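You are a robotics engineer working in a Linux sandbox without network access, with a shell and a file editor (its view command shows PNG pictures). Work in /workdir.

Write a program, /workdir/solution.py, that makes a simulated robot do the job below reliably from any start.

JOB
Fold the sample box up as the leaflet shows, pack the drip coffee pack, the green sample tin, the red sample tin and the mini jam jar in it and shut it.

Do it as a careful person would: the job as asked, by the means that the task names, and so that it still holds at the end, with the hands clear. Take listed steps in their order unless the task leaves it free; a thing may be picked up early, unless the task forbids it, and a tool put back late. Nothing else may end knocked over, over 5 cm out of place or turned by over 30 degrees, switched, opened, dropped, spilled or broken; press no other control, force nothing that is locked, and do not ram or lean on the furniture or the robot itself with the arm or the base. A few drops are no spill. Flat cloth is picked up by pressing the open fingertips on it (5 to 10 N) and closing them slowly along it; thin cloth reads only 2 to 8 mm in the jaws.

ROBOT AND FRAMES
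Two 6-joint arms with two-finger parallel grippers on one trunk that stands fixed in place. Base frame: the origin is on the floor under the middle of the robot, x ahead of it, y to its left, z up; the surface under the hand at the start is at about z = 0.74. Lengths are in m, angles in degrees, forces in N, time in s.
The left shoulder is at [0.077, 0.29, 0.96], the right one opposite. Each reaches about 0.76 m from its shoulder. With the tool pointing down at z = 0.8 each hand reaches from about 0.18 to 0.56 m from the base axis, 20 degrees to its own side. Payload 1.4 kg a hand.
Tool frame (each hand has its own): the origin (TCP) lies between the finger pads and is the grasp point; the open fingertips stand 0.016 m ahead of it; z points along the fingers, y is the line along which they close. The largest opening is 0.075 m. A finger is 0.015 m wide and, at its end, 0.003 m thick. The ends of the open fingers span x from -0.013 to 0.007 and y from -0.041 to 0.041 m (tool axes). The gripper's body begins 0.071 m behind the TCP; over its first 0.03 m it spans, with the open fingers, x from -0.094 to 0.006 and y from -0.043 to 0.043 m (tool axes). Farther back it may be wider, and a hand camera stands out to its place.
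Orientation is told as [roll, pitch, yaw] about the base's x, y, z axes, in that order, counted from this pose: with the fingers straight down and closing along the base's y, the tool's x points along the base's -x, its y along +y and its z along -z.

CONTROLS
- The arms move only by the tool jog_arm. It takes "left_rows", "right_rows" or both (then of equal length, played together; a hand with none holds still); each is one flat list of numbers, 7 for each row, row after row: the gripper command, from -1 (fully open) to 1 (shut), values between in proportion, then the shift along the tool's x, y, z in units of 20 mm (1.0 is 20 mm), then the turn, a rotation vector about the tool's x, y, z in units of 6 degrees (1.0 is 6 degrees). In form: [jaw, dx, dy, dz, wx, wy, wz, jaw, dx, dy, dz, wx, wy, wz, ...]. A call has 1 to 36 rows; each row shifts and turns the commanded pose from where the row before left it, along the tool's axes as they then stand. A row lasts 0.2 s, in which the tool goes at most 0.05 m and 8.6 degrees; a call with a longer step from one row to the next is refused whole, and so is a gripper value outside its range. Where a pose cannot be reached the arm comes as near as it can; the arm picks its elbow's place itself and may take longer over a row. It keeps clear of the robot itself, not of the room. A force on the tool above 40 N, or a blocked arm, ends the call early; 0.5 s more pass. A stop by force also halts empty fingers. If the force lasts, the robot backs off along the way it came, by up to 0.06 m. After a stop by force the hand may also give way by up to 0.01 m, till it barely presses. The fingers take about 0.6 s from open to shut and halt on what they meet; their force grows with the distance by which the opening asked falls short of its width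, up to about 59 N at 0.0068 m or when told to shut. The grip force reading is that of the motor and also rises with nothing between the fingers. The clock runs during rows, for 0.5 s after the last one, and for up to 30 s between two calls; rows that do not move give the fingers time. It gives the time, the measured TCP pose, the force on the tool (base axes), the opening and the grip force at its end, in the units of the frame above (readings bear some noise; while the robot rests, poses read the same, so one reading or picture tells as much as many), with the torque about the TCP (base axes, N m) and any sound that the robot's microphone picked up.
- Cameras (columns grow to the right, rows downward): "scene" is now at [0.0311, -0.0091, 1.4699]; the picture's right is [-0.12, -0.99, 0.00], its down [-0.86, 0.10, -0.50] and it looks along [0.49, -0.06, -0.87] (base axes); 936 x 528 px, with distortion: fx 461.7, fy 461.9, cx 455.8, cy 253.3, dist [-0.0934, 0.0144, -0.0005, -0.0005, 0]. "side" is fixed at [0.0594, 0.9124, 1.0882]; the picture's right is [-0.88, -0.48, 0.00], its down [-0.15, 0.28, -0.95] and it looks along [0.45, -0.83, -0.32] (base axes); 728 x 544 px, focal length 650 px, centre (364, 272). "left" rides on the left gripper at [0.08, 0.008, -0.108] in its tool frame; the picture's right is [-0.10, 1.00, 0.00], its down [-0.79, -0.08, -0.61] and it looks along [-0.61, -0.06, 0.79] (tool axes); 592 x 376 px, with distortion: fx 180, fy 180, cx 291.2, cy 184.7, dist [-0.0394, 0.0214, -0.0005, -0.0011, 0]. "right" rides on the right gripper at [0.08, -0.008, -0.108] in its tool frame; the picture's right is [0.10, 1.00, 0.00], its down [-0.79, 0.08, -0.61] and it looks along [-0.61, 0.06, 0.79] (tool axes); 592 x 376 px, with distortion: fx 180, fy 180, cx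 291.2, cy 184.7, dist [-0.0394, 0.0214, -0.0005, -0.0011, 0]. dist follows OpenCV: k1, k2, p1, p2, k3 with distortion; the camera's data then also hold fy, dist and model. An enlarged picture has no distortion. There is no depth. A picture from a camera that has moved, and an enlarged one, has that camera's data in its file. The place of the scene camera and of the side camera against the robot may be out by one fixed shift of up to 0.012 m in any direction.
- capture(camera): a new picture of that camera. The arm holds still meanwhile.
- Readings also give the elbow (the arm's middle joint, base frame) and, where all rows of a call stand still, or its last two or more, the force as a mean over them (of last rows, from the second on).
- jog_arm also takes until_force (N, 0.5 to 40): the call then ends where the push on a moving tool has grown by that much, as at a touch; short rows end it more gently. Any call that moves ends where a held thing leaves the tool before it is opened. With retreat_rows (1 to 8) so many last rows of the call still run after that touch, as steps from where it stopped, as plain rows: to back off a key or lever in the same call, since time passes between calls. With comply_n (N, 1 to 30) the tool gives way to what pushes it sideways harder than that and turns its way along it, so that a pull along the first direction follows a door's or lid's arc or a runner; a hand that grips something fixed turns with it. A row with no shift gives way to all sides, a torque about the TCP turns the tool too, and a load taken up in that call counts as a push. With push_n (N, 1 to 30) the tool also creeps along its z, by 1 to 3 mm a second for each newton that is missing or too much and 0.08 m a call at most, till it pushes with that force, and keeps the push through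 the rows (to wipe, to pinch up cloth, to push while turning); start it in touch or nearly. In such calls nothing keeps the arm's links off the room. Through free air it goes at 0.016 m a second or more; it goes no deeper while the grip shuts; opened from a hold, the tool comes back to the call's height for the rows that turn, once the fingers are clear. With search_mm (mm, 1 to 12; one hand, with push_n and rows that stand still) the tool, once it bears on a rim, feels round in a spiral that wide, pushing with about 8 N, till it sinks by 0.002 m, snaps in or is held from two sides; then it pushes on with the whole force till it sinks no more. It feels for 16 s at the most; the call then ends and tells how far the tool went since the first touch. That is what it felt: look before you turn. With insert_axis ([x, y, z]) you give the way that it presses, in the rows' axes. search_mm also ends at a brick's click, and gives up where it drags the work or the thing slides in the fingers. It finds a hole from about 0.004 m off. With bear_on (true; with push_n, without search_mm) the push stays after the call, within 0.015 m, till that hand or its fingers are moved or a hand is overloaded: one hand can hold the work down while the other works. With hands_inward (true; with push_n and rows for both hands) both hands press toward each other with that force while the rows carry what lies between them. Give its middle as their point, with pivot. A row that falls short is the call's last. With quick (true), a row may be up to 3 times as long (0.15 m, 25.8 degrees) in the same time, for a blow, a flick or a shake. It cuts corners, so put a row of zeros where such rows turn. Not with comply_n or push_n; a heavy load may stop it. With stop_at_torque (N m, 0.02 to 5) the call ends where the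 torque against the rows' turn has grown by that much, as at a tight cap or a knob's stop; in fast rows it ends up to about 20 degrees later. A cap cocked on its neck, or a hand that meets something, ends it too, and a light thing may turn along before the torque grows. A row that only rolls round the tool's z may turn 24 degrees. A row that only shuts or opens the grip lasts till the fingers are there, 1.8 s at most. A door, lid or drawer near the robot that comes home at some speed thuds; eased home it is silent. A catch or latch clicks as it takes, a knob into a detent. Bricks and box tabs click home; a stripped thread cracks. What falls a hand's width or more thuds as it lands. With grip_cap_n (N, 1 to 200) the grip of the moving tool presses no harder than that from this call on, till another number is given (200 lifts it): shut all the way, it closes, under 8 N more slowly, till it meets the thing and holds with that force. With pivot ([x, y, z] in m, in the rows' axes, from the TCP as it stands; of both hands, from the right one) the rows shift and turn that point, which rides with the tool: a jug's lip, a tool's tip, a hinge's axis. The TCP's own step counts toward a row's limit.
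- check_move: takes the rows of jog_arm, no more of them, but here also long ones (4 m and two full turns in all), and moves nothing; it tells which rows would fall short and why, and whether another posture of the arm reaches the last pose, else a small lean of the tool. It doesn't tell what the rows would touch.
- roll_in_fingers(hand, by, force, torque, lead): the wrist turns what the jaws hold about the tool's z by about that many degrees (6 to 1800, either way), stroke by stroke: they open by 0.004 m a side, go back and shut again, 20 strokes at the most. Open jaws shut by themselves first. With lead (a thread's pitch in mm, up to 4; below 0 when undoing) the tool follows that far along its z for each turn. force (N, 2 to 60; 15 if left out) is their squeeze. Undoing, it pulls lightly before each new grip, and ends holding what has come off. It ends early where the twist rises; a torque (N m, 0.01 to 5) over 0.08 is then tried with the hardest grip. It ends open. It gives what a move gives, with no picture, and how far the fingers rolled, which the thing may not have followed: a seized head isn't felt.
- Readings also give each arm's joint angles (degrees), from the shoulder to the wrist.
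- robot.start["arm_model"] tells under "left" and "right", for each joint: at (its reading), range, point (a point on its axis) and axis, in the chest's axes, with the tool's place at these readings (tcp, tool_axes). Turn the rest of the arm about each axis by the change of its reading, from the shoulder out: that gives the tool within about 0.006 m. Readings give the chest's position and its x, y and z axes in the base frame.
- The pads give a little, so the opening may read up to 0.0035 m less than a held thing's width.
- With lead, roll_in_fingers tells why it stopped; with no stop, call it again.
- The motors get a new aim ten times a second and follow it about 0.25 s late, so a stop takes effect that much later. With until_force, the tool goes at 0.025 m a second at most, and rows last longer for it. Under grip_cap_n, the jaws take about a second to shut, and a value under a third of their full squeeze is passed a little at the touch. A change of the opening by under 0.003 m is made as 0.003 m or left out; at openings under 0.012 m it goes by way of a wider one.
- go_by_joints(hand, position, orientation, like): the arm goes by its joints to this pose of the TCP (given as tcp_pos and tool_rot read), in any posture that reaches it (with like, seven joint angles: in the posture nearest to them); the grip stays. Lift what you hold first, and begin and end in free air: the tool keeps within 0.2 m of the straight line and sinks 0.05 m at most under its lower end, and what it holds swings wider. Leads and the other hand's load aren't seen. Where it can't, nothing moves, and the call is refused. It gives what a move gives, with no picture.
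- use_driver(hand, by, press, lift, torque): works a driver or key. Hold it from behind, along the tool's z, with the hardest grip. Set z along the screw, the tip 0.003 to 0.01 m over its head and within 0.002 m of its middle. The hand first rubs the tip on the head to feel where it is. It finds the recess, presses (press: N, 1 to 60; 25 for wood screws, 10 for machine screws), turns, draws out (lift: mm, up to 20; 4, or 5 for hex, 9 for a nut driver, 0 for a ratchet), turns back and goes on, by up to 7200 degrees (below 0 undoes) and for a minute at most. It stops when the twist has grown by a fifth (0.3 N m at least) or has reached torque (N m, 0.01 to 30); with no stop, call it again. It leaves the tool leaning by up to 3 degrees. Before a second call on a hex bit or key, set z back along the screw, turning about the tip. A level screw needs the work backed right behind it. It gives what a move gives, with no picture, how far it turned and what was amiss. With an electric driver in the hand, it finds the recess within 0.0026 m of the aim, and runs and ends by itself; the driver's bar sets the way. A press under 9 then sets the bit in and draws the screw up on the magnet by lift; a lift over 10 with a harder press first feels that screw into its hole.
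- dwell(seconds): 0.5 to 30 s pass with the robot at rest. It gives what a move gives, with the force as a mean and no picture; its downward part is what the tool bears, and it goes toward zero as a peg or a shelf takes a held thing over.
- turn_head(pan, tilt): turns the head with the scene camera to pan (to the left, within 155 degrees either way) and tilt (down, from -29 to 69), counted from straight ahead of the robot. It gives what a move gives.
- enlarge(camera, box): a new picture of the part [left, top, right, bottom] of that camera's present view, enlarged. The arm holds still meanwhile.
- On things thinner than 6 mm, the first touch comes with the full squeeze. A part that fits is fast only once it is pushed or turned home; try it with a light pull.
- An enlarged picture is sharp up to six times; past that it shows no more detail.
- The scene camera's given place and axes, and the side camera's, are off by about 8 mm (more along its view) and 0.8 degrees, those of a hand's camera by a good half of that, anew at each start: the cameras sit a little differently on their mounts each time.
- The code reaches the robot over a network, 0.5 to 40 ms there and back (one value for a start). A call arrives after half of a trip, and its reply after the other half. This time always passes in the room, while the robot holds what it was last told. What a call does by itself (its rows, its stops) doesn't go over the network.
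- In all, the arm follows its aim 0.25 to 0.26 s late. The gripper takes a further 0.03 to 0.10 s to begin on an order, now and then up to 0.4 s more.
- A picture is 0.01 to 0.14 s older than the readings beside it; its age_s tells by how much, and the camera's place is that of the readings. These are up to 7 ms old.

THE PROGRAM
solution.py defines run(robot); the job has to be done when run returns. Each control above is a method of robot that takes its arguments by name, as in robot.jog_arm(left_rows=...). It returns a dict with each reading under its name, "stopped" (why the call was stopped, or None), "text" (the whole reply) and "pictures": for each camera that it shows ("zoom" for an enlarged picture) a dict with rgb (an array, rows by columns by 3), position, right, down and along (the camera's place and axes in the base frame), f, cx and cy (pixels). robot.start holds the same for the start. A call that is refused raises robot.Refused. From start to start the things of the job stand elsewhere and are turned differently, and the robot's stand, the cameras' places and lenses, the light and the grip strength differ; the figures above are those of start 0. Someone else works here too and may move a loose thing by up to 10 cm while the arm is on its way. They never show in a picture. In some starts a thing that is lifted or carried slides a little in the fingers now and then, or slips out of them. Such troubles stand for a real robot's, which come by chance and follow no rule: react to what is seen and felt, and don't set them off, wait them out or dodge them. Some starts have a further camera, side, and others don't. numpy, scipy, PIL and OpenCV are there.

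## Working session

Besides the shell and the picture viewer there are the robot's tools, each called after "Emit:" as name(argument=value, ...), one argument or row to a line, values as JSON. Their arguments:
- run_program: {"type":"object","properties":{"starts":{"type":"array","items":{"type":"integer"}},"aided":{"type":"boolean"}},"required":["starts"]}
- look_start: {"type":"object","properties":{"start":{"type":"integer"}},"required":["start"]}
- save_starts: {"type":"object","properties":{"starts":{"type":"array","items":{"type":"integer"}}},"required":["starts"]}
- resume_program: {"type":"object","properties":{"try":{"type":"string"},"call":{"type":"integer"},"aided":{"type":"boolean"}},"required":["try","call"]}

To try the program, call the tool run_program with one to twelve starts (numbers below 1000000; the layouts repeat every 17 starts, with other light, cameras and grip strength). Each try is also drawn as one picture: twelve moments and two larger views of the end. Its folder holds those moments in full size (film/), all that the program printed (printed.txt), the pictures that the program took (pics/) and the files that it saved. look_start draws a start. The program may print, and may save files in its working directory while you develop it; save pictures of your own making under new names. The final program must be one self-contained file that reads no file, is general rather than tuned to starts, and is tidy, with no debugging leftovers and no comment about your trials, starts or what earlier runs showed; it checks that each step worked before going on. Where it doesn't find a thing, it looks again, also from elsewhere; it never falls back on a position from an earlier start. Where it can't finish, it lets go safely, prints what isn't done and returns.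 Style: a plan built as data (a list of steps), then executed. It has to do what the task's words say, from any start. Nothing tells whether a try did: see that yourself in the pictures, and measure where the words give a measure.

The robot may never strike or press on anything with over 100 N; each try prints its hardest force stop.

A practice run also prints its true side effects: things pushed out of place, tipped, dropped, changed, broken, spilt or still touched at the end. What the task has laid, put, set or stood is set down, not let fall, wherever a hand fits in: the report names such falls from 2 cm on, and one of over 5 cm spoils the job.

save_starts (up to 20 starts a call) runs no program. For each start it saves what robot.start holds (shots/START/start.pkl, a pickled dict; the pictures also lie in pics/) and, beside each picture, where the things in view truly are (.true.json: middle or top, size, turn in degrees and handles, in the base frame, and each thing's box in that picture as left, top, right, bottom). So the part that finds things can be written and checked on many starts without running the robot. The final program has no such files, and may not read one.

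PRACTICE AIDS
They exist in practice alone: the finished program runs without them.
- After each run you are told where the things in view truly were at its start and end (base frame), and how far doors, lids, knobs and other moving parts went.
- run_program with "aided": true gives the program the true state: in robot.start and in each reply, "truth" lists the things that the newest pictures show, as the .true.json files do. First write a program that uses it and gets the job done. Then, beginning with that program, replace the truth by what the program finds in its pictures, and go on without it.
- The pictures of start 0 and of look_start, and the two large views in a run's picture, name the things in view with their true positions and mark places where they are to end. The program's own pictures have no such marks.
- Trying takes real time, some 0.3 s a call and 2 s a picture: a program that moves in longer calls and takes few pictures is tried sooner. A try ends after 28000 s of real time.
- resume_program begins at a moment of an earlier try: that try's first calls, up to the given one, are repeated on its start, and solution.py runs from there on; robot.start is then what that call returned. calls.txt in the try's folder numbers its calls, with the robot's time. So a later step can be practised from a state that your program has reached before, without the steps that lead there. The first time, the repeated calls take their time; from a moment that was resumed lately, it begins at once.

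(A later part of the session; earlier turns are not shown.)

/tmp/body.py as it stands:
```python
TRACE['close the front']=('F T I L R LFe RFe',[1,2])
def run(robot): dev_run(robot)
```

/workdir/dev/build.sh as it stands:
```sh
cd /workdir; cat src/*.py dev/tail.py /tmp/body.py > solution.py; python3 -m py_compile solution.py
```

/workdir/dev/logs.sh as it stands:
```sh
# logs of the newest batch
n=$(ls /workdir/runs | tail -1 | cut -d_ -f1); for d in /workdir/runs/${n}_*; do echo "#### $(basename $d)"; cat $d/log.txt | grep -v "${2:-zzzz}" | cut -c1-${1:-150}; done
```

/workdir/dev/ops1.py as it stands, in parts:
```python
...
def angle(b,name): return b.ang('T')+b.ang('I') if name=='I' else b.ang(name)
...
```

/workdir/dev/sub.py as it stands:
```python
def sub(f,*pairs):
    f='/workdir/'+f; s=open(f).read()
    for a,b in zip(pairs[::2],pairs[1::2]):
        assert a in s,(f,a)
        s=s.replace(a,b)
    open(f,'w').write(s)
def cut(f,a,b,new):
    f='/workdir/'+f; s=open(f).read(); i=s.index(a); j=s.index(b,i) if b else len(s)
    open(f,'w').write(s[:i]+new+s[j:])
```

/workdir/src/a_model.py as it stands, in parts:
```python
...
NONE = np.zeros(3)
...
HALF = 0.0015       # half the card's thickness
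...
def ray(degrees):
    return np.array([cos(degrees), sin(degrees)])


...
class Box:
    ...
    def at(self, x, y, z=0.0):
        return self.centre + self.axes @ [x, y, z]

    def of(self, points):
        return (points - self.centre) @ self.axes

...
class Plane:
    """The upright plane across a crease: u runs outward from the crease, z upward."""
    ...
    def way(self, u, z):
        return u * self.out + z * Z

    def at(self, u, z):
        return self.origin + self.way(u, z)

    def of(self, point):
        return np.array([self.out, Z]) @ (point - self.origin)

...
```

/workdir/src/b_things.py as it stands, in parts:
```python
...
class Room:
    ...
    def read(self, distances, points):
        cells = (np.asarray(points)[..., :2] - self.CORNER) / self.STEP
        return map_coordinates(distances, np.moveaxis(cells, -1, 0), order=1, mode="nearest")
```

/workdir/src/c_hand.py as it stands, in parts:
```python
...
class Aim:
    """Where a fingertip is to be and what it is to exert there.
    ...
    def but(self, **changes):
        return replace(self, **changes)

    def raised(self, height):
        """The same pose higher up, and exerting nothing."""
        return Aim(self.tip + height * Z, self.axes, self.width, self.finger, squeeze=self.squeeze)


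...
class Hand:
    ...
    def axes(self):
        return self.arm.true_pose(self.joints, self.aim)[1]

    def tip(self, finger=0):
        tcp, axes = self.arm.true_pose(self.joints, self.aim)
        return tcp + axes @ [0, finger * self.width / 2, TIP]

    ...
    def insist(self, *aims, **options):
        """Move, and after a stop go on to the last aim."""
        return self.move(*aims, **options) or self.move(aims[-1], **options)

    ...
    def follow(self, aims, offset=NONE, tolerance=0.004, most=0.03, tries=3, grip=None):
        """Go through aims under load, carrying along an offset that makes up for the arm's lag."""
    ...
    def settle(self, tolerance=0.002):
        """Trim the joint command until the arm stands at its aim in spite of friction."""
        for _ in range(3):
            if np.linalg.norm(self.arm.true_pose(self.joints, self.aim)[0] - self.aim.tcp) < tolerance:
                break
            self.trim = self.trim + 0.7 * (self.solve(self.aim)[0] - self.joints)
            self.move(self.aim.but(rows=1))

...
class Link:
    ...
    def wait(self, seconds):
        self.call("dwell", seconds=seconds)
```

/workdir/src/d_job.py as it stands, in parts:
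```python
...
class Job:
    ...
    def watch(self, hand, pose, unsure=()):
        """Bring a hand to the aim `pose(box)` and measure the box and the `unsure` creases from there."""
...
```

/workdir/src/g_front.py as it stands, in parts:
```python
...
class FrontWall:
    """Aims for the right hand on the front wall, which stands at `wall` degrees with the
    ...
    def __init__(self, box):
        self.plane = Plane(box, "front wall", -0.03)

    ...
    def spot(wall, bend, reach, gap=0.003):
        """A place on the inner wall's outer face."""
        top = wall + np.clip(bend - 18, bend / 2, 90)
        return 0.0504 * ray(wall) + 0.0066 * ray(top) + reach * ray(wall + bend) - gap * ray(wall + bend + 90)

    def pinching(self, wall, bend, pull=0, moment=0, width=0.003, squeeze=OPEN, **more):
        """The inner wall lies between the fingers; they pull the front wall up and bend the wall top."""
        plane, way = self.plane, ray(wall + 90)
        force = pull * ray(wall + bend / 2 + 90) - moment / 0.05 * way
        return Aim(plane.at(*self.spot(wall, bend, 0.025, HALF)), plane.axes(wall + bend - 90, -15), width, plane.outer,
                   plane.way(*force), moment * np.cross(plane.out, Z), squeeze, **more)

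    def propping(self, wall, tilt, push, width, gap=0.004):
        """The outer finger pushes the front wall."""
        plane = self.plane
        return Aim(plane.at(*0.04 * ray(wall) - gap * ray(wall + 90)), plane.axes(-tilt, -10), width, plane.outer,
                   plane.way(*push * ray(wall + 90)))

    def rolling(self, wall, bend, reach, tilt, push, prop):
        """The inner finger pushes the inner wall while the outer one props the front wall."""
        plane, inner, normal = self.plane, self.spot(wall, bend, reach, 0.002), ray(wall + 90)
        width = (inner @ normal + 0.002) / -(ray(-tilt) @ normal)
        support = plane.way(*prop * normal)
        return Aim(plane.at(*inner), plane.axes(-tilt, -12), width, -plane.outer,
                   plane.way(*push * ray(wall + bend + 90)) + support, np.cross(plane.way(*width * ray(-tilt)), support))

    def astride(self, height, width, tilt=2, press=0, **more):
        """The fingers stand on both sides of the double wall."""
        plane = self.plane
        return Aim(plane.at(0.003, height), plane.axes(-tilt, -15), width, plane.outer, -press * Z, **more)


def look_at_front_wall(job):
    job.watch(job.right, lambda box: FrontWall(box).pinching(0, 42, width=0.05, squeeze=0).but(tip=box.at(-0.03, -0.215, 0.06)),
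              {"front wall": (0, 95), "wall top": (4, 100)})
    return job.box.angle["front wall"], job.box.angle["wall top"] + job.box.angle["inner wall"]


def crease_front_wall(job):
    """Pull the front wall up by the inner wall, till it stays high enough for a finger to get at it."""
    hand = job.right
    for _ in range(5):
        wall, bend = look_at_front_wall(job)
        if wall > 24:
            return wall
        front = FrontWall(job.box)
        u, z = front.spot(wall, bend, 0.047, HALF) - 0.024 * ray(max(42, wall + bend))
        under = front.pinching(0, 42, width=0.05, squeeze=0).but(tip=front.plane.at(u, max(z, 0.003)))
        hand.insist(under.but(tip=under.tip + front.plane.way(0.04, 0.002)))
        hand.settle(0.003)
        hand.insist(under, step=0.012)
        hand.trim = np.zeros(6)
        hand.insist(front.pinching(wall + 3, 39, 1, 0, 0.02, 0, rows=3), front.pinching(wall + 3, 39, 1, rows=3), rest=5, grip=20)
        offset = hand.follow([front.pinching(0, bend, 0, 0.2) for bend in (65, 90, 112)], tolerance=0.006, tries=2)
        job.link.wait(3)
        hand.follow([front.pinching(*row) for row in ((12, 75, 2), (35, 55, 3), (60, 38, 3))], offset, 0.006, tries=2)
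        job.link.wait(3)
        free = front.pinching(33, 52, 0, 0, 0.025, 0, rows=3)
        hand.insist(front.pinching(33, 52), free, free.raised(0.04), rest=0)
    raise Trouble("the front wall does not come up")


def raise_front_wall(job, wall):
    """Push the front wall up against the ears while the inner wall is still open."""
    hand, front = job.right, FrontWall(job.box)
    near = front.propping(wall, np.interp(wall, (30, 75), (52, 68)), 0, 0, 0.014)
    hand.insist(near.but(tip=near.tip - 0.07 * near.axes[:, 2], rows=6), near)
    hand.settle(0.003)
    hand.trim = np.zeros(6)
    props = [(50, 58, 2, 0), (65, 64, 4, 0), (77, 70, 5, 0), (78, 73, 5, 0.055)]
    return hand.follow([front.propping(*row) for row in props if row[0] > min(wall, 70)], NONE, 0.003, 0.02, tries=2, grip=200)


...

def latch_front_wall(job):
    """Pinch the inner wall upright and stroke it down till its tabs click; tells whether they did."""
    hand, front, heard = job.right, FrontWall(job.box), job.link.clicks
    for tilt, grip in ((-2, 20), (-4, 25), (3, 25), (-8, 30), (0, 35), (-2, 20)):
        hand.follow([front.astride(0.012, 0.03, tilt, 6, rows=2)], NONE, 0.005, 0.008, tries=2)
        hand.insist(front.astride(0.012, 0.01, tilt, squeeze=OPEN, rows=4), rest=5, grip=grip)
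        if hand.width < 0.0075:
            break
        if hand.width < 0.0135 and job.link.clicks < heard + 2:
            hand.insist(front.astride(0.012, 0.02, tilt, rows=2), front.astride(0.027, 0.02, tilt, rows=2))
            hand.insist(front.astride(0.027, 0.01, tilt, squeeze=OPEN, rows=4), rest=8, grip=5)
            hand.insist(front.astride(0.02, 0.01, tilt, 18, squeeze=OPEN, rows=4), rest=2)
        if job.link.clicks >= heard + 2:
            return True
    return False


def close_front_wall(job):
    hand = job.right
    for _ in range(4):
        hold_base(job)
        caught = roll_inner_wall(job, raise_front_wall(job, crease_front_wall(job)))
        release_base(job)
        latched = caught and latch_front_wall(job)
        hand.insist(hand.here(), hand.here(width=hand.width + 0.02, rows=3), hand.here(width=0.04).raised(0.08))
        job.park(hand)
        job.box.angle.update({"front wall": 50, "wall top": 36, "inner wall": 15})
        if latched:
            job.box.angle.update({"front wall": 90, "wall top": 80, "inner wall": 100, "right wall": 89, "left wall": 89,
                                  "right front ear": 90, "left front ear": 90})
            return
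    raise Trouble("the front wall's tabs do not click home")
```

```bash
cd /workdir; cat dev/ops1.py | sed -n '60,181p'
```

```text
    c,Rb=b.box(); s=1 if name[0]=='R' else -1; e=1 if name[1]=='B' else -1; h='left' if e>0 else 'right'
    o=c+Rb@[s*0.0865,e*0.076,0]; u=Rb@[0,e,0]; n=Rb@[-s,0,0]; R=Rb@rpy(0,-30*(e<0),90); f=-np.sign(R[:,1]@n); R=rotm(np.cross(n,Z),6)@R; lead=0.0065 if e>0 else 0.016
    def at(U,N,FU=0,FN=0,z=0.01): return W(o+(U+lead)*u+N*n+z*Z,R,w,f,FU*u+FN*n)
    def rep(tag): print(f'{b.last["time_s"]:.0f}',tag,1000*np.array([u,n,Z])@(b.tip(h,f)-o-lead*u),b.st(name,name[0]))
    b.trim[h]*=0
    if b.lost[h] or Rot.from_matrix(R.T@b.pose(h)[1]).magnitude()>1: b.jump(h,at(r,-0.022,z=0.09))
    b.go(**{h:[at(r,-0.022,z=0.07),at(r,-0.02,z=0.013)]}); b.settle(h,0.004); rep('near'); b.trim[h]*=0
    b.go(**{h:[at(r,-0.005)]+[at(r*cs(t)[0],r*cs(t)[1],-2.2*cs(t)[1],2.2*cs(t)[0]) for t in range(15,91,15)]},step=0.02); rep(90)
    b.go(**{h:[at(-0.006,r,-2.2),at(-far,r-0.001,-2.4)]},step=0.02,rest=2); rep(120)
    b.go(**{h:[at(-0.002,r,-1.2),at(0.012,r,-0.5),at(0.026,r-0.004),at(0.028,r-0.004,z=0.07)]},step=0.025); rep('off')
def park(b,h):
    rise(b,h,0.87); b.jump(h,W((0.27,0.44 if h=='left' else -0.2,0.92),rpy(0,0,0)))
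def rise(b,h,z=0.83,w=None): b.go(**{h:[W(b.tip(h)*[1,1,0]+Z*z,b.pose(h)[1],b.w(h) if w is None else w)]})
def clamp(b,h='left',y=0.03,N=17):
    c,Rb=b.box(); R=Rb@rotm(Y,2)@rpy(0,-15,-90); b.trim[h]*=0; at=lambda x,z:c+Rb@[x,y,z]
    b.jump(h,W(at(-0.095,0.09),R,0.05)); b.go(**{h:[W(at(-0.093,0.012),R,0.05)]}); b.settle(h,0.003); b.trim[h]*=0
    b.go(**{h:[W(at(-0.09,0.009),R,0.03),W(at(-0.087,0.008),R,0.012),W(at(-0.0865,0.007),R,0.,n=5)]},grip_cap_n=20); print('clamp',Rb.T@(b.tip(h)-c)*1000,b.w(h),b.st('L','LFe'))
    P=b.tip(h); P[2]=0.743; b.go(**{h:[W(P,R,0,0,-N*Z)]},step=0.015); print('clamp',Rb.T@(b.tip(h)-c)*1000,torpy(Rb.T@b.pose(h)[1]),b.last[h+'_wrist_force'],b.st('L','LFe'))
def heard(b): return [l for l in b.last['text'].split('\n') if 'heard' in l]
class Front:
    def __init__(s,b,h='right'):
        s.b=b; s.h=h; s.H=Hinge(b,'F',-0.04); s.H.lean=-28
    def rep(s,w=None):
        b,h,H,f=s.b,s.h,s.H,s.H.f
        print(f'{b.last["time_s"]:.0f}',getattr(w,'tag',w),H.of(b.tip(h,-f)).round(),H.of(b.tip(h,f)).round(),(H.of(b.tip(h,b.way[h].f))-H.of(b.way[h].tip)).round(),round(b.w(h)*1000),round(b.last[h+'_grasp_force']),b.st('F','T','I','L','R','LFe','RFe')[18:],H.of(H.o+getattr(w,'off',0)).round(),*heard(b))
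    def one(s,t,a,r,psi,Fn,w=0,Ft=0):
        V=lambda d:np.array(cs(d)); H=s.H
        p=0.0504*V(t)+0.0066*V(t+min(90,max(a/2,a-18)))+r*V(t+a)-0.003*V(t+a+90)
        x=W(H.at(*p),H.rot(-psi),w,-H.f,H.vec(*(Fn*V(t+a+90)+Ft*V(t+a)))); x.tag=f'{t},{a:.0f}'; return x
    def under(s):
        b,h,H=s.b,s.h,s.H; a0=angle(b,'I'); e=0.057+0.0505*cs(a0)[0]; R=H.rot(-48); z=max(0.003,0.0505*cs(a0)[1]-0.012)
        b.jump(h,W(H.at(e+0.025,0.06),R,0.004))
        b.go(**{h:[W(H.at(e+0.02,0.03),R,0),W(H.at(e+0.005,z),R,0)]}); b.settle(h,0.003); s.rep('near'); b.trim[h]*=0
        b.go(**{h:[W(H.at(e-0.008,z),R,0)]},step=0.01); s.rep('touch')
    def crease(s):
        H=s.H; R=H.rot(-48)
        s.b.go(**{s.h:[W(H.at(0.088,0.016),R,0,0,H.vec(-2,3)),W(H.at(0.076,0.028),R,0,0,H.vec(-4,4)),W(H.at(0.066,0.034),R,0,0,H.vec(-5,3))]},step=0.01); s.rep('creased')
    def leave(s):
        H=s.H; R=H.rot(-48); s.b.go(**{s.h:[W(H.at(0.1,0.02),R,0),W(H.at(0.135,0.02),R,0),W(H.at(0.135,0.09),R,0)]}); s.rep('left')
    def sweep(s):
        b,h=s.b,s.h
        s.off=b.track(h,[s.one(*v) for v in [(10,52,.038,48,3),(22,56,.039,48,3.8,0.015),(35,65,.04,48,4,0.04),(46,72,.041,54,4,0.045)]],rep=s.rep,most=0.03)
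    def two(s,t,a,r,Fz,gap=0):
        V=lambda d:np.array(cs(d)); H=s.H; psi=90-t
        p=0.0504*V(t)+0.0066*V(t+min(90,a-18))+r*V(t+a)-0.003*V(t+a+90); w=(V(t-90)@-p)+0.0015+gap
        x=W(H.at(*p),H.rot(-psi),w,-H.f,H.vec(0,-Fz)); x.tag=f'{t},{a} w{w*1000:.0f}'; return x
    def pair(s,t,a,r,sF,Fn,M=0.28,lean=-28):
        V=lambda d:np.array(cs(d)); cr=lambda a,b:a[0]*b[1]-a[1]*b[0]; H=s.H; H.lean=lean
        p=0.0504*V(t)+0.0066*V(t+min(90,a-max(a/6,a/4-6)))+r*V(t+a)-0.002*V(t+a+90); q=sF*V(t)-0.004*V(t+90); d=q-p; psi=-np.degrees(np.arctan2(d[1],d[0]))
        F1=Fn*V(t+a+90); F2=max(0,M-cr(p,F1))/sF*V(t+90)
        x=W(H.at(*q),H.rot(-psi),np.hypot(*d),H.f,H.vec(*(F1+F2)),T=np.cross(H.vec(*-d),H.vec(*F1))); x.tag=f'{t},{a} psi{psi:.0f} w{np.hypot(*d)*1000:.0f}'; return x
    def capture(s):
        b,h=s.b,s.h
        off=b.track(h,[s.pair(*v) for v in [(55,72,.041,.043,3.5,.24),(65,62,.041,.043,2.5,.24),(74,56,.042,.042,2,.24),(80,58,.042,.041,2.3,.24)]],rep=s.rep,off=s.off,tol=0.003,most=0.02,tries=2,grip_cap_n=200)
        off=b.track(h,[s.pair(*v) for v in [(80,74,.042,.04,4.5,.2,-25),(80,88,.037,.04,7,.17,-20),(81,97,.028,.043,10,.17,-15)]],rep=s.rep,off=off,tol=0.004,most=0.012,tries=1)
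        b.track(h,[s.two(*v) for v in [(83,106,.02,14),(85,118,.016,17),(86,132,.015,17),(88,146,.017,14),(89,160,.021,10),(90,174,.03,6)]],rep=s.rep,off=off*0.5,tol=0.004,most=0.008,tries=1,grip_cap_n=200)
        b.zoom('side',b.box()[0]-0.05*Y,0.12)
    def latch(s):
        b,h,H=s.b,s.h,s.H; H.lean=-15; f=H.f
        def at(z,psi,w,n=1,Fz=0): return W(H.at(0.003,z),H.rot(-psi),w,f,H.vec(0,-Fz),n=n)
        b.go(**{h:[at(0.022,0,0.032,3)]}); s.rep('open')
        b.go(**{h:[at(0.006,0,0.032,3)]}); s.rep('down')
        b.go(**{h:[at(0.006,0,0.02,3),at(0.006,0,0.014,2),at(0.006,0,0.006,3)]},grip_cap_n=20,rest=3); s.rep('shut')
        for psi in (6,12,0,-8):
            if heard(b): break
            b.go(**{h:[at(0.006,psi,0.006,3)]},grip_cap_n=20,rest=3); s.rep(f'roll {psi}')
        b.go(**{h:[at(0.006,0,0.03,3)]}); s.rep('open')
class Lid:
    def __init__(s,b):
        s.b=b; c,Rb=b.box(); s.o=c+Rb@[0,0.079,0]; s.u=Rb@Y; s.v=np.cross(s.u,Z); s.Rb=Rb; s.c=c
    def at(s,u,z,x=0): return s.o+u*s.u+z*Z+x*s.v
    def vec(s,u,z): return u*s.u+z*Z
    def of(s,p): return (1000*np.array([s.u,Z])@(p-s.o)).round()
    def rot(s,phi,lean=0): return rotm(s.v,phi)@s.Rb@rpy(0,lean,0)
    def rep(s,w=None):
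        b=s.b; h='left'
        print(f'{b.last["time_s"]:.0f}',getattr(w,'tag',w),s.of(b.tip(h,1)),s.of(b.tip(h,-1)),s.of(b.tip(h,b.way[h].f))-s.of(b.way[h].tip),round(b.w(h)*1000),b.st('B','Lid','Fl','LW','RW','LBe','RBe','L','R')[4:],*heard(b))
    def hold(s):
        b=s.b; H=Hinge(b,'F',-0.0); H.lean=-12; at=lambda z,w,n=1,Fz=0:W(H.at(-0.003,z),H.rot(0),w,0,-Fz*Z,n=n)
        b.jump('right',at(0.1,0.04)); b.go(right=[at(0.07,0.04),at(0.012,0.04)]); b.settle('right',0.004)
        b.go(right=[at(0.012,0.014,2),at(0.012,0,3)],grip_cap_n=20,rest=5); b.go(right=[at(0.012,0,2,4)]); print('held',b.w('right'),b.st('F'))
        return lambda:b.go(right=[at(0.012,0.03,3),at(0.09,0.03)])
    def lift(s,t0=0,top=62):
        b=s.b; h='left'; V=lambda d:np.array(cs(d)); ph=b.ang('Fl')
        def w(t,z,o,n=1,F=0):
            x=W(s.at(*(np.interp(t,[0,30,80],[0.199,0.197,0.19])*V(t)+z*V(t+ph))),s.rot(max(-25,t+ph-90),-min(28,12+t*0.3)),o,0,s.vec(*(F*V(t+90))),n=n); x.tag=t; return x
        b.jump(h,w(t0,0.09,0.04)); b.go(left=[w(t0,0.06,0.04),w(t0,0.026,0.03)]); b.settle(h,0.004)
        b.go(left=[w(t0,0.026,0.012,2),w(t0,0.026,0,3)],grip_cap_n=12,rest=5); s.rep('pinched')
        for t in np.linspace(t0,top,6)[1:].round(): b.go(left=[w(t,0.026,0,F=1.2)],rest=0); s.rep(t)
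        b.note(b.r.dwell(seconds=3)); b.cap('scene'); s.rep('held')
        b.go(left=[w(t-12,0.026,0),w(t-24,0.026,0),w(t-32,0.026,0),w(t-32,0.026,0.06,3),w(t-36,0.06,0.06),w(t-36,0.09,0.06)]); s.rep('off')
    def push(s,way):
        b=s.b; h='left'; V=lambda d:np.array(cs(d))
        def w(B,L,r,psi,F=1.5,gap=0,lean=-28):
            x=W(s.at(*(0.0505*V(B)+r*V(B+L)-(0.003+gap)*V(B+L+90))),s.rot(psi,lean),0,0,s.vec(*(F*V(B+L+90)))); x.tag=f'{B},{L}'; return x
        return w
def set_ear(b,name,hold=5):
    c,Rb=b.box(); s=1 if name[0]=='R' else -1; h='left'
    o=c+Rb@[s*0.0865,0.076,0]; u=Rb@Y; n=Rb@[-s,0,0]; R=Rb@rotm(X,-16)@rpy(0,0,90); f=np.sign(R[:,1]@n)
    def at(U,N,w,FU=0,z=0.014,n_=1,jaw=None): return W(o+U*u+N*n+z*Z,R,w,f,FU*u,n=n_,jaw=jaw)
    def rep(tag): print(f'{b.last["time_s"]:.0f}',tag,1000*np.array([u,n,Z])@(b.tip(h,f)-o),round(b.w(h)*1000),b.last[h+'_grasp_force'],b.st(name,name[0]))
    b.trim[h]*=0
    if b.lost[h] or Rot.from_matrix(R.T@b.pose(h)[1]).magnitude()>1: b.jump(h,at(0.036,0.03,0.05,z=0.11))
    b.go(**{h:[at(0.036,0.03,0.05,z=0.09),at(0.036,0.03,0.05)]}); b.settle(h,0.004); rep('near'); b.trim[h]*=0
    b.go(**{h:[at(0.01,0.03,0.05,-2),at(-0.02,0.03,0.05,-2.5)]},step=0.02); rep('swept')
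    b.go(**{h:[at(-0.02,0.028,0.034,-2,n_=2),at(-0.02,0.012,0.014,-1,n_=3)]},grip_cap_n=10,rest=4); rep('pinched')
    b.note(b.r.dwell(seconds=hold)); rep('held')
    b.go(**{h:[at(-0.02,0.03,0.05,n_=3),at(0.02,0.03,0.05),at(0.022,0.03,0.05,z=0.09)]}); rep('off'); b.cap(h); rep('off')

def pack(b,p,yaw,width,goal,gyaw,cap,h='right',lean=-20):
    c,Rb=b.box(); R=rpy(0,lean,yaw); R1=Rb@rpy(0,lean,gyaw); z=0.751; back=lambda R:(R[:,2]*[1,1,0])*0.008
    P=np.r_[p[:2],z]+back(R); G=c+Rb@np.r_[goal,0]; G=np.r_[G[:2],z+0.003]+back(R1); o=min(OPEN,width+0.025)
    b.jump(h,W(P+0.08*Z,R,o)); b.go(**{h:[W(P+0.05*Z,R,o)]}); b.settle(h,0.003); b.go(**{h:[W(P,R,o)]}); b.settle(h,0.003)
    b.go(**{h:[W(P,R,width,n=3,jaw=1)]},grip_cap_n=cap,rest=6); print('grip',b.w(h),b.last[h+'_grasp_force'],(b.tip(h)-P)*1000); b.trim[h]*=0
    b.go(**{h:[W(P+0.085*Z,R,width,jaw=1),W(G+0.08*Z,R1,width,jaw=1),W(G+0.06*Z,R1,width,jaw=1)]}); b.settle(h,0.002)
    b.go(**{h:[W(G+0.01*Z,R1,width,jaw=1)]},step=0.015); b.settle(h,0.002)
    b.go(**{h:[W(G,R1,width,0,-4*Z,jaw=1,n=3)]}); print('down',(b.tip(h)-G)*1000,b.w(h))
    b.go(**{h:[W(G,R1,width+0.007,n=4),W(G+0.02*Z,R1,width+0.007,n=3),W(G+0.07*Z,R1,width+0.007)]},step=0.02); b.cap(h)
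def carry(b,goal,yaw,h='right'):
    for k in range(2):
        c,Rb=b.box(); P=b.tip(h); R=b.pose(h)[1]; Q=rotm(Z,yaw)@Rb.T
        b.go(**{h:[W(np.r_[goal,0.7415]+Q@(P-c),Q@R,0,0,-2*Z,n=6)]},step=0.015,turn=3); print('carry',b.st('F'))
```

```bash
cd /workdir; cat > /tmp/e.py <<'EOF'
exec(open('/workdir/dev/sub.py').read())
f='/workdir/src/g_front.py'
sub(f,'top = wall + np.clip(bend - 18, bend / 2, 90)','top = wall + min(0.7 * bend, 95)')
cut(f,'    def propping(self','    def rolling(self','''    def sweeping(self, bend, push, tilt):
        """The outer finger folds the inner wall down on the front wall, which still lies flat."""
        plane = self.plane
        return Aim(plane.at(*self.spot(0, bend, 0.03, 0.002)), plane.axes(-tilt, -15), 0.03, plane.outer,
                   plane.way(*push * ray(bend + 90)))

    def propping(self, wall, tilt, push, gap=0.003):
        """The outer finger pushes the front wall."""
        plane = self.plane
        return Aim(plane.at(*0.037 * ray(wall) - gap * ray(wall + 90)), plane.axes(-tilt, -12), 0.064, plane.outer,
                   plane.way(*push * ray(wall + 90)))

''')
cut(f,'def look_at_front_wall','def latch_front_wall','''def look_at_front_wall(job):
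    job.watch(job.right, lambda box: FrontWall(box).pinching(0, 42, width=0.05, squeeze=0).but(tip=box.at(-0.02, -0.215, 0.06)),
              {"front wall": (0, 95), "wall top": (4, 100)})
    return job.box.angle["front wall"], job.box.angle["wall top"] + job.box.angle["inner wall"]


def crease_inner_wall(job, bend):
    """Pinch the inner wall upright and fold it right over, so that both its creases give."""
    hand, front = job.right, FrontWall(job.box)
    u, z = front.spot(0, bend, 0.047, HALF) - 0.024 * ray(max(42, bend))
    under = front.pinching(0, 42, width=0.05, squeeze=0).but(tip=front.plane.at(u, max(z, 0.003)))
    hand.insist(under.but(tip=under.tip + front.plane.way(0.04, 0.002)))
    hand.settle(0.003)
    hand.insist(under, step=0.012)
    hand.trim = np.zeros(6)
    hand.insist(front.pinching(3, 39, 1, 0, 0.02, 0, rows=3), front.pinching(3, 39, 1, rows=3), rest=5, grip=20)
    offset = hand.follow([front.pinching(0, bend, 0, 0.2) for bend in (65, 88)], tolerance=0.006, tries=2)
    sweep = [(92, 4, 5), (108, 5, 10), (124, 6, 12), (140, 7, 12), (155, 8, 12), (168, 9, 12)]
    hand.follow([front.sweeping(*row) for row in sweep], offset, 0.004, 0.025, tries=2)
    job.link.wait(5)
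    hand.insist(*[front.sweeping(*row) for row in ((150, 5, 12), (125, 3, 10), (100, 1, 5), (80, 0, 0))], step=0.02)


def crease_front_wall(job):
    """Pull the front wall up by the inner wall, so that it stays high enough for a finger to get at it."""
    hand, front = job.right, FrontWall(job.box)
    hand.insist(front.pinching(0, 92, 0, 0, 0.03, 0), front.pinching(0, 92, rows=4), rest=4, grip=20)
    hand.follow([front.pinching(*row) for row in ((15, 78, 2), (38, 58, 3), (60, 38, 3))], NONE, 0.006, tries=2)
    job.link.wait(3)
    free = front.pinching(30, 75, 0, 0, 0.04, 0, rows=3)
    hand.insist(front.pinching(33, 68), free, free.raised(0.04), rest=0)
    job.box.angle.update({"front wall": 30, "wall top": 55, "inner wall": 35})


def raise_front_wall(job):
    """Push the front wall up against the ears."""
    hand, front = job.right, FrontWall(job.box)
    near = front.propping(20, 52, 0, 0.008)
    hand.insist(near.but(tip=near.tip + front.plane.way(0.035, 0.002)))
    hand.settle(0.003)
    hand.insist(near, step=0.012)
    hand.trim = np.zeros(6)
    props = [(40, 54, 1.5), (55, 54, 3.5), (68, 50, 4.5), (77, 45, 5)]
    return hand.follow([front.propping(*row) for row in props], NONE, 0.003, 0.02, tries=2, grip=200)


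def roll_inner_wall(job, offset):
    """Roll the inner wall over the ears; tells whether it went down behind them.

    The front wall has to lean out meanwhile, or it would wedge the side walls apart."""
    hand, front = job.right, FrontWall(job.box)
    rolls = [(77, 92, 0.04, 36, 2, 4.5), (77, 103, 0.04, 30, 4, 4)]
    for _ in range(3):
        rolls += [(78, 114, 0.038, 22, 7, 4), (83, 122, 0.034, 13, 9, 4)]
        offset = hand.follow([front.rolling(*row) for row in rolls], offset, 0.004, 0.02, tries=2)
        if front.plane.of(hand.tip(-front.plane.outer))[1] < 0.044:
            hand.follow([front.astride(0.022, 0.036, 4, 10)], NONE, 0.005, 0.008, tries=2)
            u, z = front.plane.of(hand.tip(front.plane.outer))
            return u < 0.013 and z < 0.035
        rolls = [(66, 110, 0.04, 30, 5, 2)]
    return False


''')
sub(f,'''        caught = roll_inner_wall(job, raise_front_wall(job, crease_front_wall(job)))
''','''        wall, bend = look_at_front_wall(job)
        if wall < 20:
            crease_inner_wall(job, bend)
            crease_front_wall(job)
            look_at_front_wall(job)
        caught = roll_inner_wall(job, raise_front_wall(job))
''','for _ in range(4):\n        hold_base','for _ in range(1):\n        hold_base','Plane(box, "front wall", -0.03)','Plane(box, "front wall", -0.02)')
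EOF
python3 /tmp/e.py; sh dev/build.sh; cat dev/sub.py
```

```text
def sub(f,*pairs):
    f='/workdir/'+f; s=open(f).read()
    for a,b in zip(pairs[::2],pairs[1::2]):
        assert a in s,(f,a)
        s=s.replace(a,b)
    open(f,'w').write(s)
def cut(f,a,b,new):
    f='/workdir/'+f; s=open(f).read(); i=s.index(a); j=s.index(b,i) if b else len(s)
    open(f,'w').write(s[:i]+new+s[j:])Traceback (most recent call last):
  File "/tmp/e.py", line 3, in <module>
    sub(f,'top = wall + np.clip(bend - 18, bend / 2, 90)','top = wall + min(0.7 * bend, 95)')
    ~~~^^^^^^^^^^^^^^^^^^^^^^^^^^^^^^^^^^^^^^^^^^^^^^^^^^^^^^^^^^^^^^^^^^^^^^^^^^^^^^^^^^^^^^
  File "<string>", line 2, in sub
FileNotFoundError: [Errno 2] No such file or directory: '/workdir//workdir/src/g_front.py'
```

Emit:
resume_program(
  try="102_start3",
  call=353,
  aided=true,
)

```text
start 3: the program ran to its end; ended at 572 s after 110 calls; force stops 1, the hardest at 40 N; side effects: none; picture: runs/103_start3/film.png
truly, at the start (base frame, m): sample box middle [0.406, 0.128, 0.741], turned 39.0 degrees; drip coffee pack middle [0.535, -0.156, 0.754], turned 20.0 degrees; sample box inside top [0.405, 0.13, 0.743], turned 39.0 degrees; sample tin middle [0.346, -0.12, 0.754], turned -13.0 degrees; sample tin middle [0.267, -0.307, 0.754], turned 89.0 degrees; mini jam jar middle [0.428, -0.258, 0.757], turned -130.0 degrees; sample box left side middle [0.319, 0.059, 0.741], turned to 0.0 degrees (shut 90.0, open 0.0); sample box left back ear middle [0.254, 0.14, 0.741], turned to 0.0 degrees (shut 90.0, open 0.0); sample box left front ear middle [0.385, -0.023, 0.741], turned to -0.0 degrees (shut 90.0, open 0.0); sample box back wall middle [0.341, 0.21, 0.741], turned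 to -0.0 degrees (shut 90.0, open 0.0); sample box left lid wing middle [0.198, 0.226, 0.741], turned to 0.0 degrees (shut 90.0, open 0.0); sample box front wall middle [0.471, 0.047, 0.741], turned to -0.0 degrees (shut 90.0, open 0.0); sample box wall top middle [0.489, 0.025, 0.741], turned to -0.0 degrees (shut 90.0, open 0.0); sample box inner wall middle [0.507, 0.003, 0.741], turned to 0.0 degrees (shut 90.0, open 0.0); sample box lid middle [0.279, 0.287, 0.741], turned to 0.0 degrees (shut 90.0, open 0.0); sample box right side middle [0.493, 0.198, 0.741], turned to 0.0 degrees (shut 90.0, open 0.0)
truly, at the end (base frame, m): sample box middle [0.412, 0.162, 0.742], turned 0.0 degrees; drip coffee pack middle [0.53, -0.261, 0.754], turned -1.0 degrees; sample box inside top [0.412, 0.163, 0.743], turned 0.0 degrees; sample tin middle [0.345, -0.242, 0.755], turned -13.0 degrees; sample tin middle [0.267, -0.307, 0.754], turned 89.0 degrees; mini jam jar middle [0.428, -0.258, 0.757], turned -130.0 degrees; sample box left lid wing middle [0.312, 0.368, 0.742], turned to 0.1 degrees (shut 90.0, open 0.0); sample box lid flap middle [0.413, 0.459, 0.742], turned to 0.0 degrees (shut 90.0, open 0.0); sample box inner wall middle [0.411, 0.019, 0.778], turned to 1.3 degrees (shut 90.0, open 0.0); sample box lid middle [0.413, 0.365, 0.741], turned to 0.0 degrees (shut 90.0, open 0.0); sample box wall top middle [0.411, 0.032, 0.753], turned to 51.6 degrees (shut 90.0, open 0.0); sample box left front ear middle [0.345, 0.078, 0.774], turned to 74.7 degrees (shut 90.0, open 0.0); sample box left back ear middle [0.345, 0.236, 0.774], turned to 93.0 degrees (shut 90.0, open 0.0); sample box front wall middle [0.411, 0.058, 0.746], turned to 9.9 degrees (shut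 90.0, open 0.0); sample box back wall middle [0.412, 0.266, 0.742], turned to -0.0 degrees (shut 90.0, open 0.0); sample box right lid wing middle [0.514, 0.368, 0.742], turned to 0.0 degrees (shut 90.0, open 0.0)
truly, parts that move: sample box left side turns from 90 (shut) to 0 (open) degrees: 0 at the start, 0 to 74.9 on the way, 72.8 at the end; sample box left back ear turns from 90 (shut) to 0 (open) degrees: 0 at the start, 0 to 93.4 on the way, 93 at the end; sample box left front ear turns from 90 (shut) to 0 (open) degrees: -0 at the start, -0 to 75.2 on the way, 74.7 at the end; sample box back wall turns from 90 (shut) to 0 (open) degrees: -0 at the start, -1 to 4 on the way, -0 at the end; sample box left lid wing turns from 90 (shut) to 0 (open) degrees: 0 at the start, 0 to 0.1 on the way, 0.1 at the end; sample box front wall turns from 90 (shut) to 0 (open) degrees: -0 at the start, -0 to 48.7 on the way, 9.9 at the end; sample box wall top turns from 90 (shut) to 0 (open) degrees: -0 at the start, -0 to 93.2 on the way, 51.6 at the end; sample box inner wall turns from 90 (shut) to 0 (open) degrees: 0 at the start, -0.8 to 11.8 on the way, 1.3 at the end
```

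```bash
cd /workdir; sed -i "s#f='/workdir/src/g_front.py'#f='src/g_front.py'#" /tmp/e.py; python3 /tmp/e.py && sh dev/build.sh && echo ok; grep -n "hold_base(job)" -A3 src/g_front.py
```

```text
ok
134:        hold_base(job)
135-        wall, bend = look_at_front_wall(job)
136-        if wall < 20:
137-            crease_inner_wall(job, bend)
```

Emit:
resume_program(
  try="102_start3",
  call=353,
  aided=true,
)

```text
start 3: the program ran to its end; ended at 507 s after 34 calls; force stops 0; side effects: sb box is still touched; sb box inner is still touched; picture: runs/104_start3/film.png
truly, at the start (base frame, m): sample box middle [0.406, 0.128, 0.741], turned 39.0 degrees; drip coffee pack middle [0.535, -0.156, 0.754], turned 20.0 degrees; sample box inside top [0.405, 0.13, 0.743], turned 39.0 degrees; sample tin middle [0.346, -0.12, 0.754], turned -13.0 degrees; sample tin middle [0.267, -0.307, 0.754], turned 89.0 degrees; mini jam jar middle [0.428, -0.258, 0.757], turned -130.0 degrees; sample box left side middle [0.319, 0.059, 0.741], turned to 0.0 degrees (shut 90.0, open 0.0); sample box left back ear middle [0.254, 0.14, 0.741], turned to 0.0 degrees (shut 90.0, open 0.0); sample box left front ear middle [0.385, -0.023, 0.741], turned to -0.0 degrees (shut 90.0, open 0.0); sample box back wall middle [0.341, 0.21, 0.741], turned to -0.0 degrees (shut 90.0, open 0.0); sample box left lid wing middle [0.198, 0.226, 0.741], turned to 0.0 degrees (shut 90.0, open 0.0); sample box front wall middle [0.471, 0.047, 0.741], turned to -0.0 degrees (shut 90.0, open 0.0); sample box wall top middle [0.489, 0.025, 0.741], turned to -0.0 degrees (shut 90.0, open 0.0); sample box inner wall middle [0.507, 0.003, 0.741], turned to 0.0 degrees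 (shut 90.0, open 0.0); sample box lid middle [0.279, 0.287, 0.741], turned to 0.0 degrees (shut 90.0, open 0.0); sample box right side middle [0.493, 0.198, 0.741], turned to 0.0 degrees (shut 90.0, open 0.0)
truly, at the end (base frame, m): sample box middle [0.41, 0.157, 0.742], turned 1.0 degrees; drip coffee pack middle [0.53, -0.261, 0.754], turned -1.0 degrees; sample box inside top [0.409, 0.159, 0.744], turned 1.0 degrees; sample tin middle [0.345, -0.242, 0.755], turned -13.0 degrees; sample tin middle [0.267, -0.307, 0.754], turned 89.0 degrees; mini jam jar middle [0.428, -0.258, 0.757], turned -130.0 degrees; sample box inner wall middle [0.411, 0.056, 0.816], turned to -4.1 degrees (shut 90.0, open 0.0); sample box wall top middle [0.411, 0.051, 0.789], turned to 46.0 degrees (shut 90.0, open 0.0); sample box right back ear middle [0.476, 0.231, 0.774], turned to 94.9 degrees (shut 90.0, open 0.0); sample box left front ear middle [0.344, 0.074, 0.775], turned to 77.1 degrees (shut 90.0, open 0.0); sample box front wall middle [0.411, 0.064, 0.764], turned to 56.2 degrees (shut 90.0, open 0.0); sample box back wall middle [0.408, 0.261, 0.741], turned to 0.7 degrees (shut 90.0, open 0.0); sample box right side middle [0.504, 0.158, 0.766], turned to 71.6 degrees (shut 90.0, open 0.0); sample box left back ear middle [0.342, 0.23, 0.773], turned to 93.3 degrees (shut 90.0, open 0.0); sample box right front ear middle [0.478, 0.075, 0.776], turned to 75.9 degrees (shut 90.0, open 0.0); sample box left side middle [0.316, 0.156, 0.767], turned to 73.6 degrees (shut 90.0, open 0.0)
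truly, parts that move: sample box left side turns from 90 (shut) to 0 (open) degrees: 0 at the start, 0 to 74.9 on the way, 73.6 at the end; sample box left back ear turns from 90 (shut) to 0 (open) degrees: 0 at the start, 0 to 93.4 on the way, 93.3 at the end; sample box left front ear turns from 90 (shut) to 0 (open) degrees: -0 at the start, -0 to 99.2 on the way, 77.1 at the end; sample box back wall turns from 90 (shut) to 0 (open) degrees: -0 at the start, -0 to 0.7 on the way, 0.7 at the end; sample box left lid wing turns from 90 (shut) to 0 (open) degrees: 0 at the start, 0 to 0 on the way, 0 at the end; sample box front wall turns from 90 (shut) to 0 (open) degrees: -0 at the start, -0 to 56.2 on the way, 56.2 at the end; sample box wall top turns from 90 (shut) to 0 (open) degrees: -0 at the start, -0 to 157.8 on the way, 46 at the end; sample box inner wall turns from 90 (shut) to 0 (open) degrees: 0 at the start, -4.1 to 11.8 on the way, -4.1 at the end
```

```bash
cd /workdir; sh dev/logs.sh 125 | sed -n '4,90p' | sed 's/  */ /g'
```

```text
466 fit [-0.7 0.7] 0 err [-3.3 0.7] -0.2 (0.1s)
472 fit [0. 1.5] -0 err [-3.2 4.2] -0.3 F=2/0 T=22/30 (1.0s)
474 crease [-169 45] [-203 7] w50 g0 [ 3 -4] 0 L=75 R=74 LFe=75 RFe=74 F=0 T=30 I=-1
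476 crease [-130 42] [-163 5] w50 g0 [ 3 -4] 0 L=75 R=74 LFe=75 RFe=74 F=0 T=30 I=-1
479 crease [-152 27] [-154 24] w3 g25 [ 3 -4] 0 L=75 R=74 LFe=75 RFe=74 F=6 T=36 I=-0
480 crease [-143 29] [-145 28] w2 g24 [ 3 -4] 0 L=75 R=74 LFe=75 RFe=74 F=-0 T=55 I=8
482 crease [-131 33] [-134 33] w2 g25 [ 3 -4] 0 L=75 R=74 LFe=75 RFe=74 F=-0 T=74 I=12
483 crease [-103 37] [-134 34] w31 g1 [ 3 -4] 0 L=75 R=74 LFe=75 RFe=74 F=7 T=70 I=8
484 crease [-100 37] [-131 32] w31 g2 [ 3 -3] 0 L=75 R=74 LFe=75 RFe=74 F=5 T=77 I=8
484 crease [-98 40] [-128 35] w31 g2 [ 3 -3] 0 L=75 R=74 LFe=75 RFe=74 F=9 T=78 I=8
485 crease [-85 34] [-116 29] w31 g2 [ 3 -3] 0 L=75 R=74 LFe=76 RFe=76 F=6 T=116 I=8
486 crease [-85 35] [-115 30] w31 g2 [ 3 -3] 0 L=75 R=74 LFe=76 RFe=76 F=6 T=116 I=8
487 crease [-81 28] [-111 23] w31 g2 [ 3 -3] 0 L=75 R=74 LFe=82 RFe=82 F=0 T=131 I=8
487 crease [-76 30] [-106 25] w31 g2 [ 3 -3] 0 L=75 R=74 LFe=85 RFe=85 F=0 T=136 I=8
488 crease [-73 26] [-103 21] w31 g2 [ 3 -3] 0 L=75 R=74 LFe=89 RFe=89 F=-0 T=144 I=8
489 crease [-69 20] [-99 15] w31 g1 [ 3 -3] 0 L=75 R=74 LFe=99 RFe=99 F=-0 T=158 I=8
497 crease [-108 38] [-138 38] w31 g0 [ 3 -3] 0 L=75 R=73 LFe=75 RFe=74 F=-0 T=93 I=2
499 crease [-128 29] [-130 29] w2 g34 [ 3 -3] 0 L=75 R=73 LFe=75 RFe=74 F=0 T=89 I=2
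500 crease [-125 39] [-128 39] w2 g23 [ 3 -3] 0 L=75 R=73 LFe=75 RFe=74 F=13 T=80 I=-0
501 crease [-125 42] [-128 42] w2 g23 [ 3 -3] 0 L=75 R=73 LFe=75 RFe=74 F=16 T=78 I=-0
502 crease [-114 61] [-117 61] w2 g23 [ 3 -3] 0 L=75 R=73 LFe=75 RFe=74 F=39 T=58 I=-2
502 crease [-102 70] [-105 70] w2 g23 [ 3 -3] 0 L=74 R=72 LFe=76 RFe=75 F=54 T=48 I=-4
503 crease [-101 72] [-103 73] w2 g23 [ 3 -3] 1 L=74 R=72 LFe=77 RFe=76 F=56 T=46 I=-4
507 FAILED Trouble('the right hand cannot reach [0.387, 0.041, 0.838]') [('close_front_wall', 1618), ('crease_front_wall', 15
```

```bash
cd /workdir; sed -n '4,48p' runs/101_start3/log.txt | cut -c1-125 | sed 's/  */ /g'; grep -n "def crease_front_wall" -A24 runs/101_start3/solution.py
```

```text
472 fit [-0.5 3.3] -0 err [-3.6 4.7] -0.4 F=1/0 T=24/30 (0.9s)
474 crease [-164 47] [-197 10] w50 g0 [ 4 -5] 0 L=75 R=74 LFe=75 RFe=74 F=0 T=30 I=-1
476 crease [-130 43] [-163 6] w50 g0 [ 4 -5] 0 L=75 R=74 LFe=75 RFe=74 F=0 T=30 I=-1
479 crease [-152 28] [-154 26] w3 g26 [ 4 -4] 0 L=75 R=74 LFe=75 RFe=74 F=7 T=37 I=-1
480 crease [-142 44] [-144 42] w2 g25 [ 4 -4] 0 L=75 R=74 LFe=75 RFe=74 F=18 T=39 I=0
481 crease [-126 65] [-128 64] w2 g25 [ 4 -4] 0 L=75 R=74 LFe=75 RFe=74 F=43 T=28 I=-2
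482 crease [-106 77] [-109 77] w2 g25 [ 4 -4] 0 L=73 R=72 LFe=78 RFe=78 F=59 T=28 I=-2
488 crease [-133 106] [-156 94] w26 g0 [ 4 -4] 0 L=73 R=72 LFe=75 RFe=74 F=31 T=33 I=0
490 fit [-0.5 -0.6] -0 err [-4.1 3.1] -0.5 F=33/31 T=29/33 (0.8s)
493 raise_ [-118 16] [-125 7] w12 g0 [ 4 -2] 0 L=73 R=72 LFe=75 RFe=74 F=29 T=33 I=0
494 raise_ [-107 29] [-107 29] w0 g43 [ 4 -2] 0 L=73 R=72 LFe=75 RFe=74 F=46 T=33 I=0
495 raise_ [-99 36] [-99 36] w0 g43 [ 4 -2] 0 L=72 R=70 LFe=78 RFe=78 F=61 T=33 I=0
496 raise_ [-90 40] [-90 40] w0 g42 [ 4 -2] 0 L=72 R=69 LFe=84 RFe=83 F=74 T=33 I=0
497 raise_ [-72 90] [-87 38] w55 g0 [ 4 -2] 0 L=72 R=69 LFe=84 RFe=84 F=76 T=38 I=2
498 raise_ [-73 91] [-89 38] w55 g0 [ 4 -2] 0 L=72 R=69 LFe=84 RFe=83 F=75 T=38 I=2
499 roll_i [-60 88] [-90 38] w58 g0 [ 4 -2] 0 L=72 R=69 LFe=84 RFe=84 F=74 T=54 I=5
500 roll_i [-60 87] [-89 37] w58 g0 [ 4 -2] 0 L=72 R=69 LFe=84 RFe=84 F=74 T=54 I=5
500 roll_i [-47 77] [-84 32] w58 g1 [ 4 -2] 0 L=73 R=70 LFe=99 RFe=101 F=83 T=58 I=8
501 roll_i [-40 70] [-81 34] w55 g1 [ 4 -2] 0 L=76 R=74 LFe=111 RFe=114 F=91 T=60 I=8
502 roll_i [-40 69] [-81 32] w55 g1 [ 4 -2] 0 L=77 R=74 LFe=111 RFe=115 F=91 T=60 I=8
503 roll_i [-36 65] [-79 35] w53 g2 [ 4 -2] 0 L=79 R=77 LFe=118 RFe=121 F=94 T=60 I=10
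504 roll_i [-35 65] [-78 34] w53 g1 [ 4 -2] 0 L=79 R=77 LFe=118 RFe=122 F=95 T=61 I=10
505 roll_i [-36 63] [-78 40] w48 g2 [ 4 -2] 0 L=80 R=78 LFe=119 RFe=123 F=95 T=60 I=14
505 roll_i [-35 62] [-77 40] w48 g1 [ 4 -2] 0 L=80 R=79 LFe=119 RFe=123 F=94 T=61 I=14
506 roll_i [-37 61] [-76 48] w41 g2 [ 4 -2] 0 L=81 R=80 LFe=120 RFe=124 F=94 T=60 I=18
507 roll_i [-36 60] [-76 48] w42 g3 [ 4 -2] 0 L=81 R=80 LFe=120 RFe=125 F=94 T=60 I=19
509 roll_i [-45 65] [-87 33] w53 g1 [ 4 -2] 0 L=80 R=78 LFe=109 RFe=114 F=89 T=64 I=14
510 roll_i [-59 89] [-88 41] w56 g0 [ 4 -2] 0 L=79 R=76 LFe=87 RFe=87 F=80 T=43 I=8
511 roll_i [-60 91] [-89 42] w56 g1 [ 4 -2] 0 L=79 R=75 LFe=87 RFe=86 F=79 T=42 I=8
512 roll_i [-56 73] [-92 29] w56 g0 [ 4 -2] 0 L=79 R=76 LFe=90 RFe=94 F=82 T=54 I=11
513 roll_i [-47 67] [-87 31] w53 g1 [ 4 -2] 0 L=81 R=78 LFe=103 RFe=108 F=91 T=56 I=12
514 roll_i [-47 67] [-87 32] w53 g2 [ 4 -2] 0 L=81 R=78 LFe=103 RFe=108 F=91 T=56 I=12
515 roll_i [-44 64] [-85 35] w50 g1 [ 4 -2] 0 L=82 R=80 LFe=105 RFe=111 F=92 T=57 I=17
515 roll_i [-44 62] [-85 33] w50 g1 [ 4 -2] 0 L=82 R=80 LFe=105 RFe=111 F=92 T=57 I=19
516 roll_i [-43 59] [-83 38] w46 g2 [ 4 -2] 0 L=83 R=82 LFe=106 RFe=112 F=92 T=58 I=26
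517 roll_i [-43 57] [-84 36] w46 g2 [ 4 -2] 0 L=84 R=83 LFe=105 RFe=112 F=92 T=57 I=32
518 roll_i [-43 56] [-83 44] w42 g2 [ 4 -2] 0 L=85 R=85 LFe=105 RFe=112 F=92 T=60 I=33
519 roll_i [-42 55] [-82 44] w42 g1 [ 4 -2] 0 L=85 R=86 LFe=105 RFe=112 F=91 T=60 I=34
521 roll_i [-47 62] [-89 31] w53 g0 [ 4 -2] 0 L=84 R=83 LFe=94 RFe=100 F=88 T=60 I=26
522 roll_i [-52 87] [-84 38] w59 g0 [ 4 -2] 0 L=79 R=76 LFe=88 RFe=87 F=82 T=39 I=17
523 roll_i [-55 87] [-86 37] w59 g0 [ 4 -2] 0 L=79 R=76 LFe=87 RFe=87 F=81 T=39 I=17
524 roll_i [-47 77] [-85 32] w59 g0 [ 4 -2] 0 L=79 R=76 LFe=88 RFe=92 F=82 T=48 I=21
525 roll_i [-40 71] [-83 35] w56 g1 [ 4 -2] 0 L=80 R=78 LFe=97 RFe=102 F=88 T=49 I=25
526 roll_i [-38 69] [-81 33] w56 g1 [ 4 -2] 0 L=80 R=78 LFe=98 RFe=103 F=89 T=49 I=26
526 roll_i [-35 63] [-79 33] w53 g1 [ 4 -2] 0 L=81 R=80 LFe=103 RFe=109 F=92 T=48 I=32
1531:def crease_front_wall(job):
1532-    """Pull the front wall up by the inner wall, till it stays high enough for a finger to get at it."""
1533-    hand = job.right
1534-    for _ in range(5):
1535-        wall, bend = look_at_front_wall(job)
1536-        if wall > 24:
1537-            return wall
1538-        front = FrontWall(job.box)
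1539-        u, z = front.spot(wall, bend, 0.047, HALF) - 0.024 * ray(42)
1540-        under = front.pinching(0, 42, width=0.05, squeeze=0).but(tip=front.plane.at(u, max(z, 0.003)))
1541-        hand.insist(under.but(tip=under.tip + front.plane.way(0.035, 0.003)))
1542-        hand.settle(0.003)
1543-        hand.insist(under, step=0.012)
1544-        hand.trim = np.zeros(6)
1545-        hand.insist(front.pinching(wall + 3, 39, 1, 0.02, 0, rows=3), front.pinching(wall + 3, 39, 1, rows=3), rest=5, grip=15)
1546-        hand.follow([front.pinching(*row, 3) for row in ((25, 33), (45, 24), (66, 18))], tolerance=0.006, tries=2)
1547-        job.link.wait(3)
1548-        free = front.pinching(36, 27, 0, 0.025, 0, rows=3)
1549-        hand.insist(front.pinching(50, 22, 1.5), front.pinching(36, 27), free, free.but(tip=free.tip - 0.045 * free.axes[:, 2]), rest=0)
1550-    raise Trouble("the front wall does not come up")
1551-
1552-
1553-def raise_front_wall(job, wall):
1554-    """Push the front wall up against the ears while the inner wall is still open."""
1555-    hand, front = job.right, FrontWall(job.box)
```

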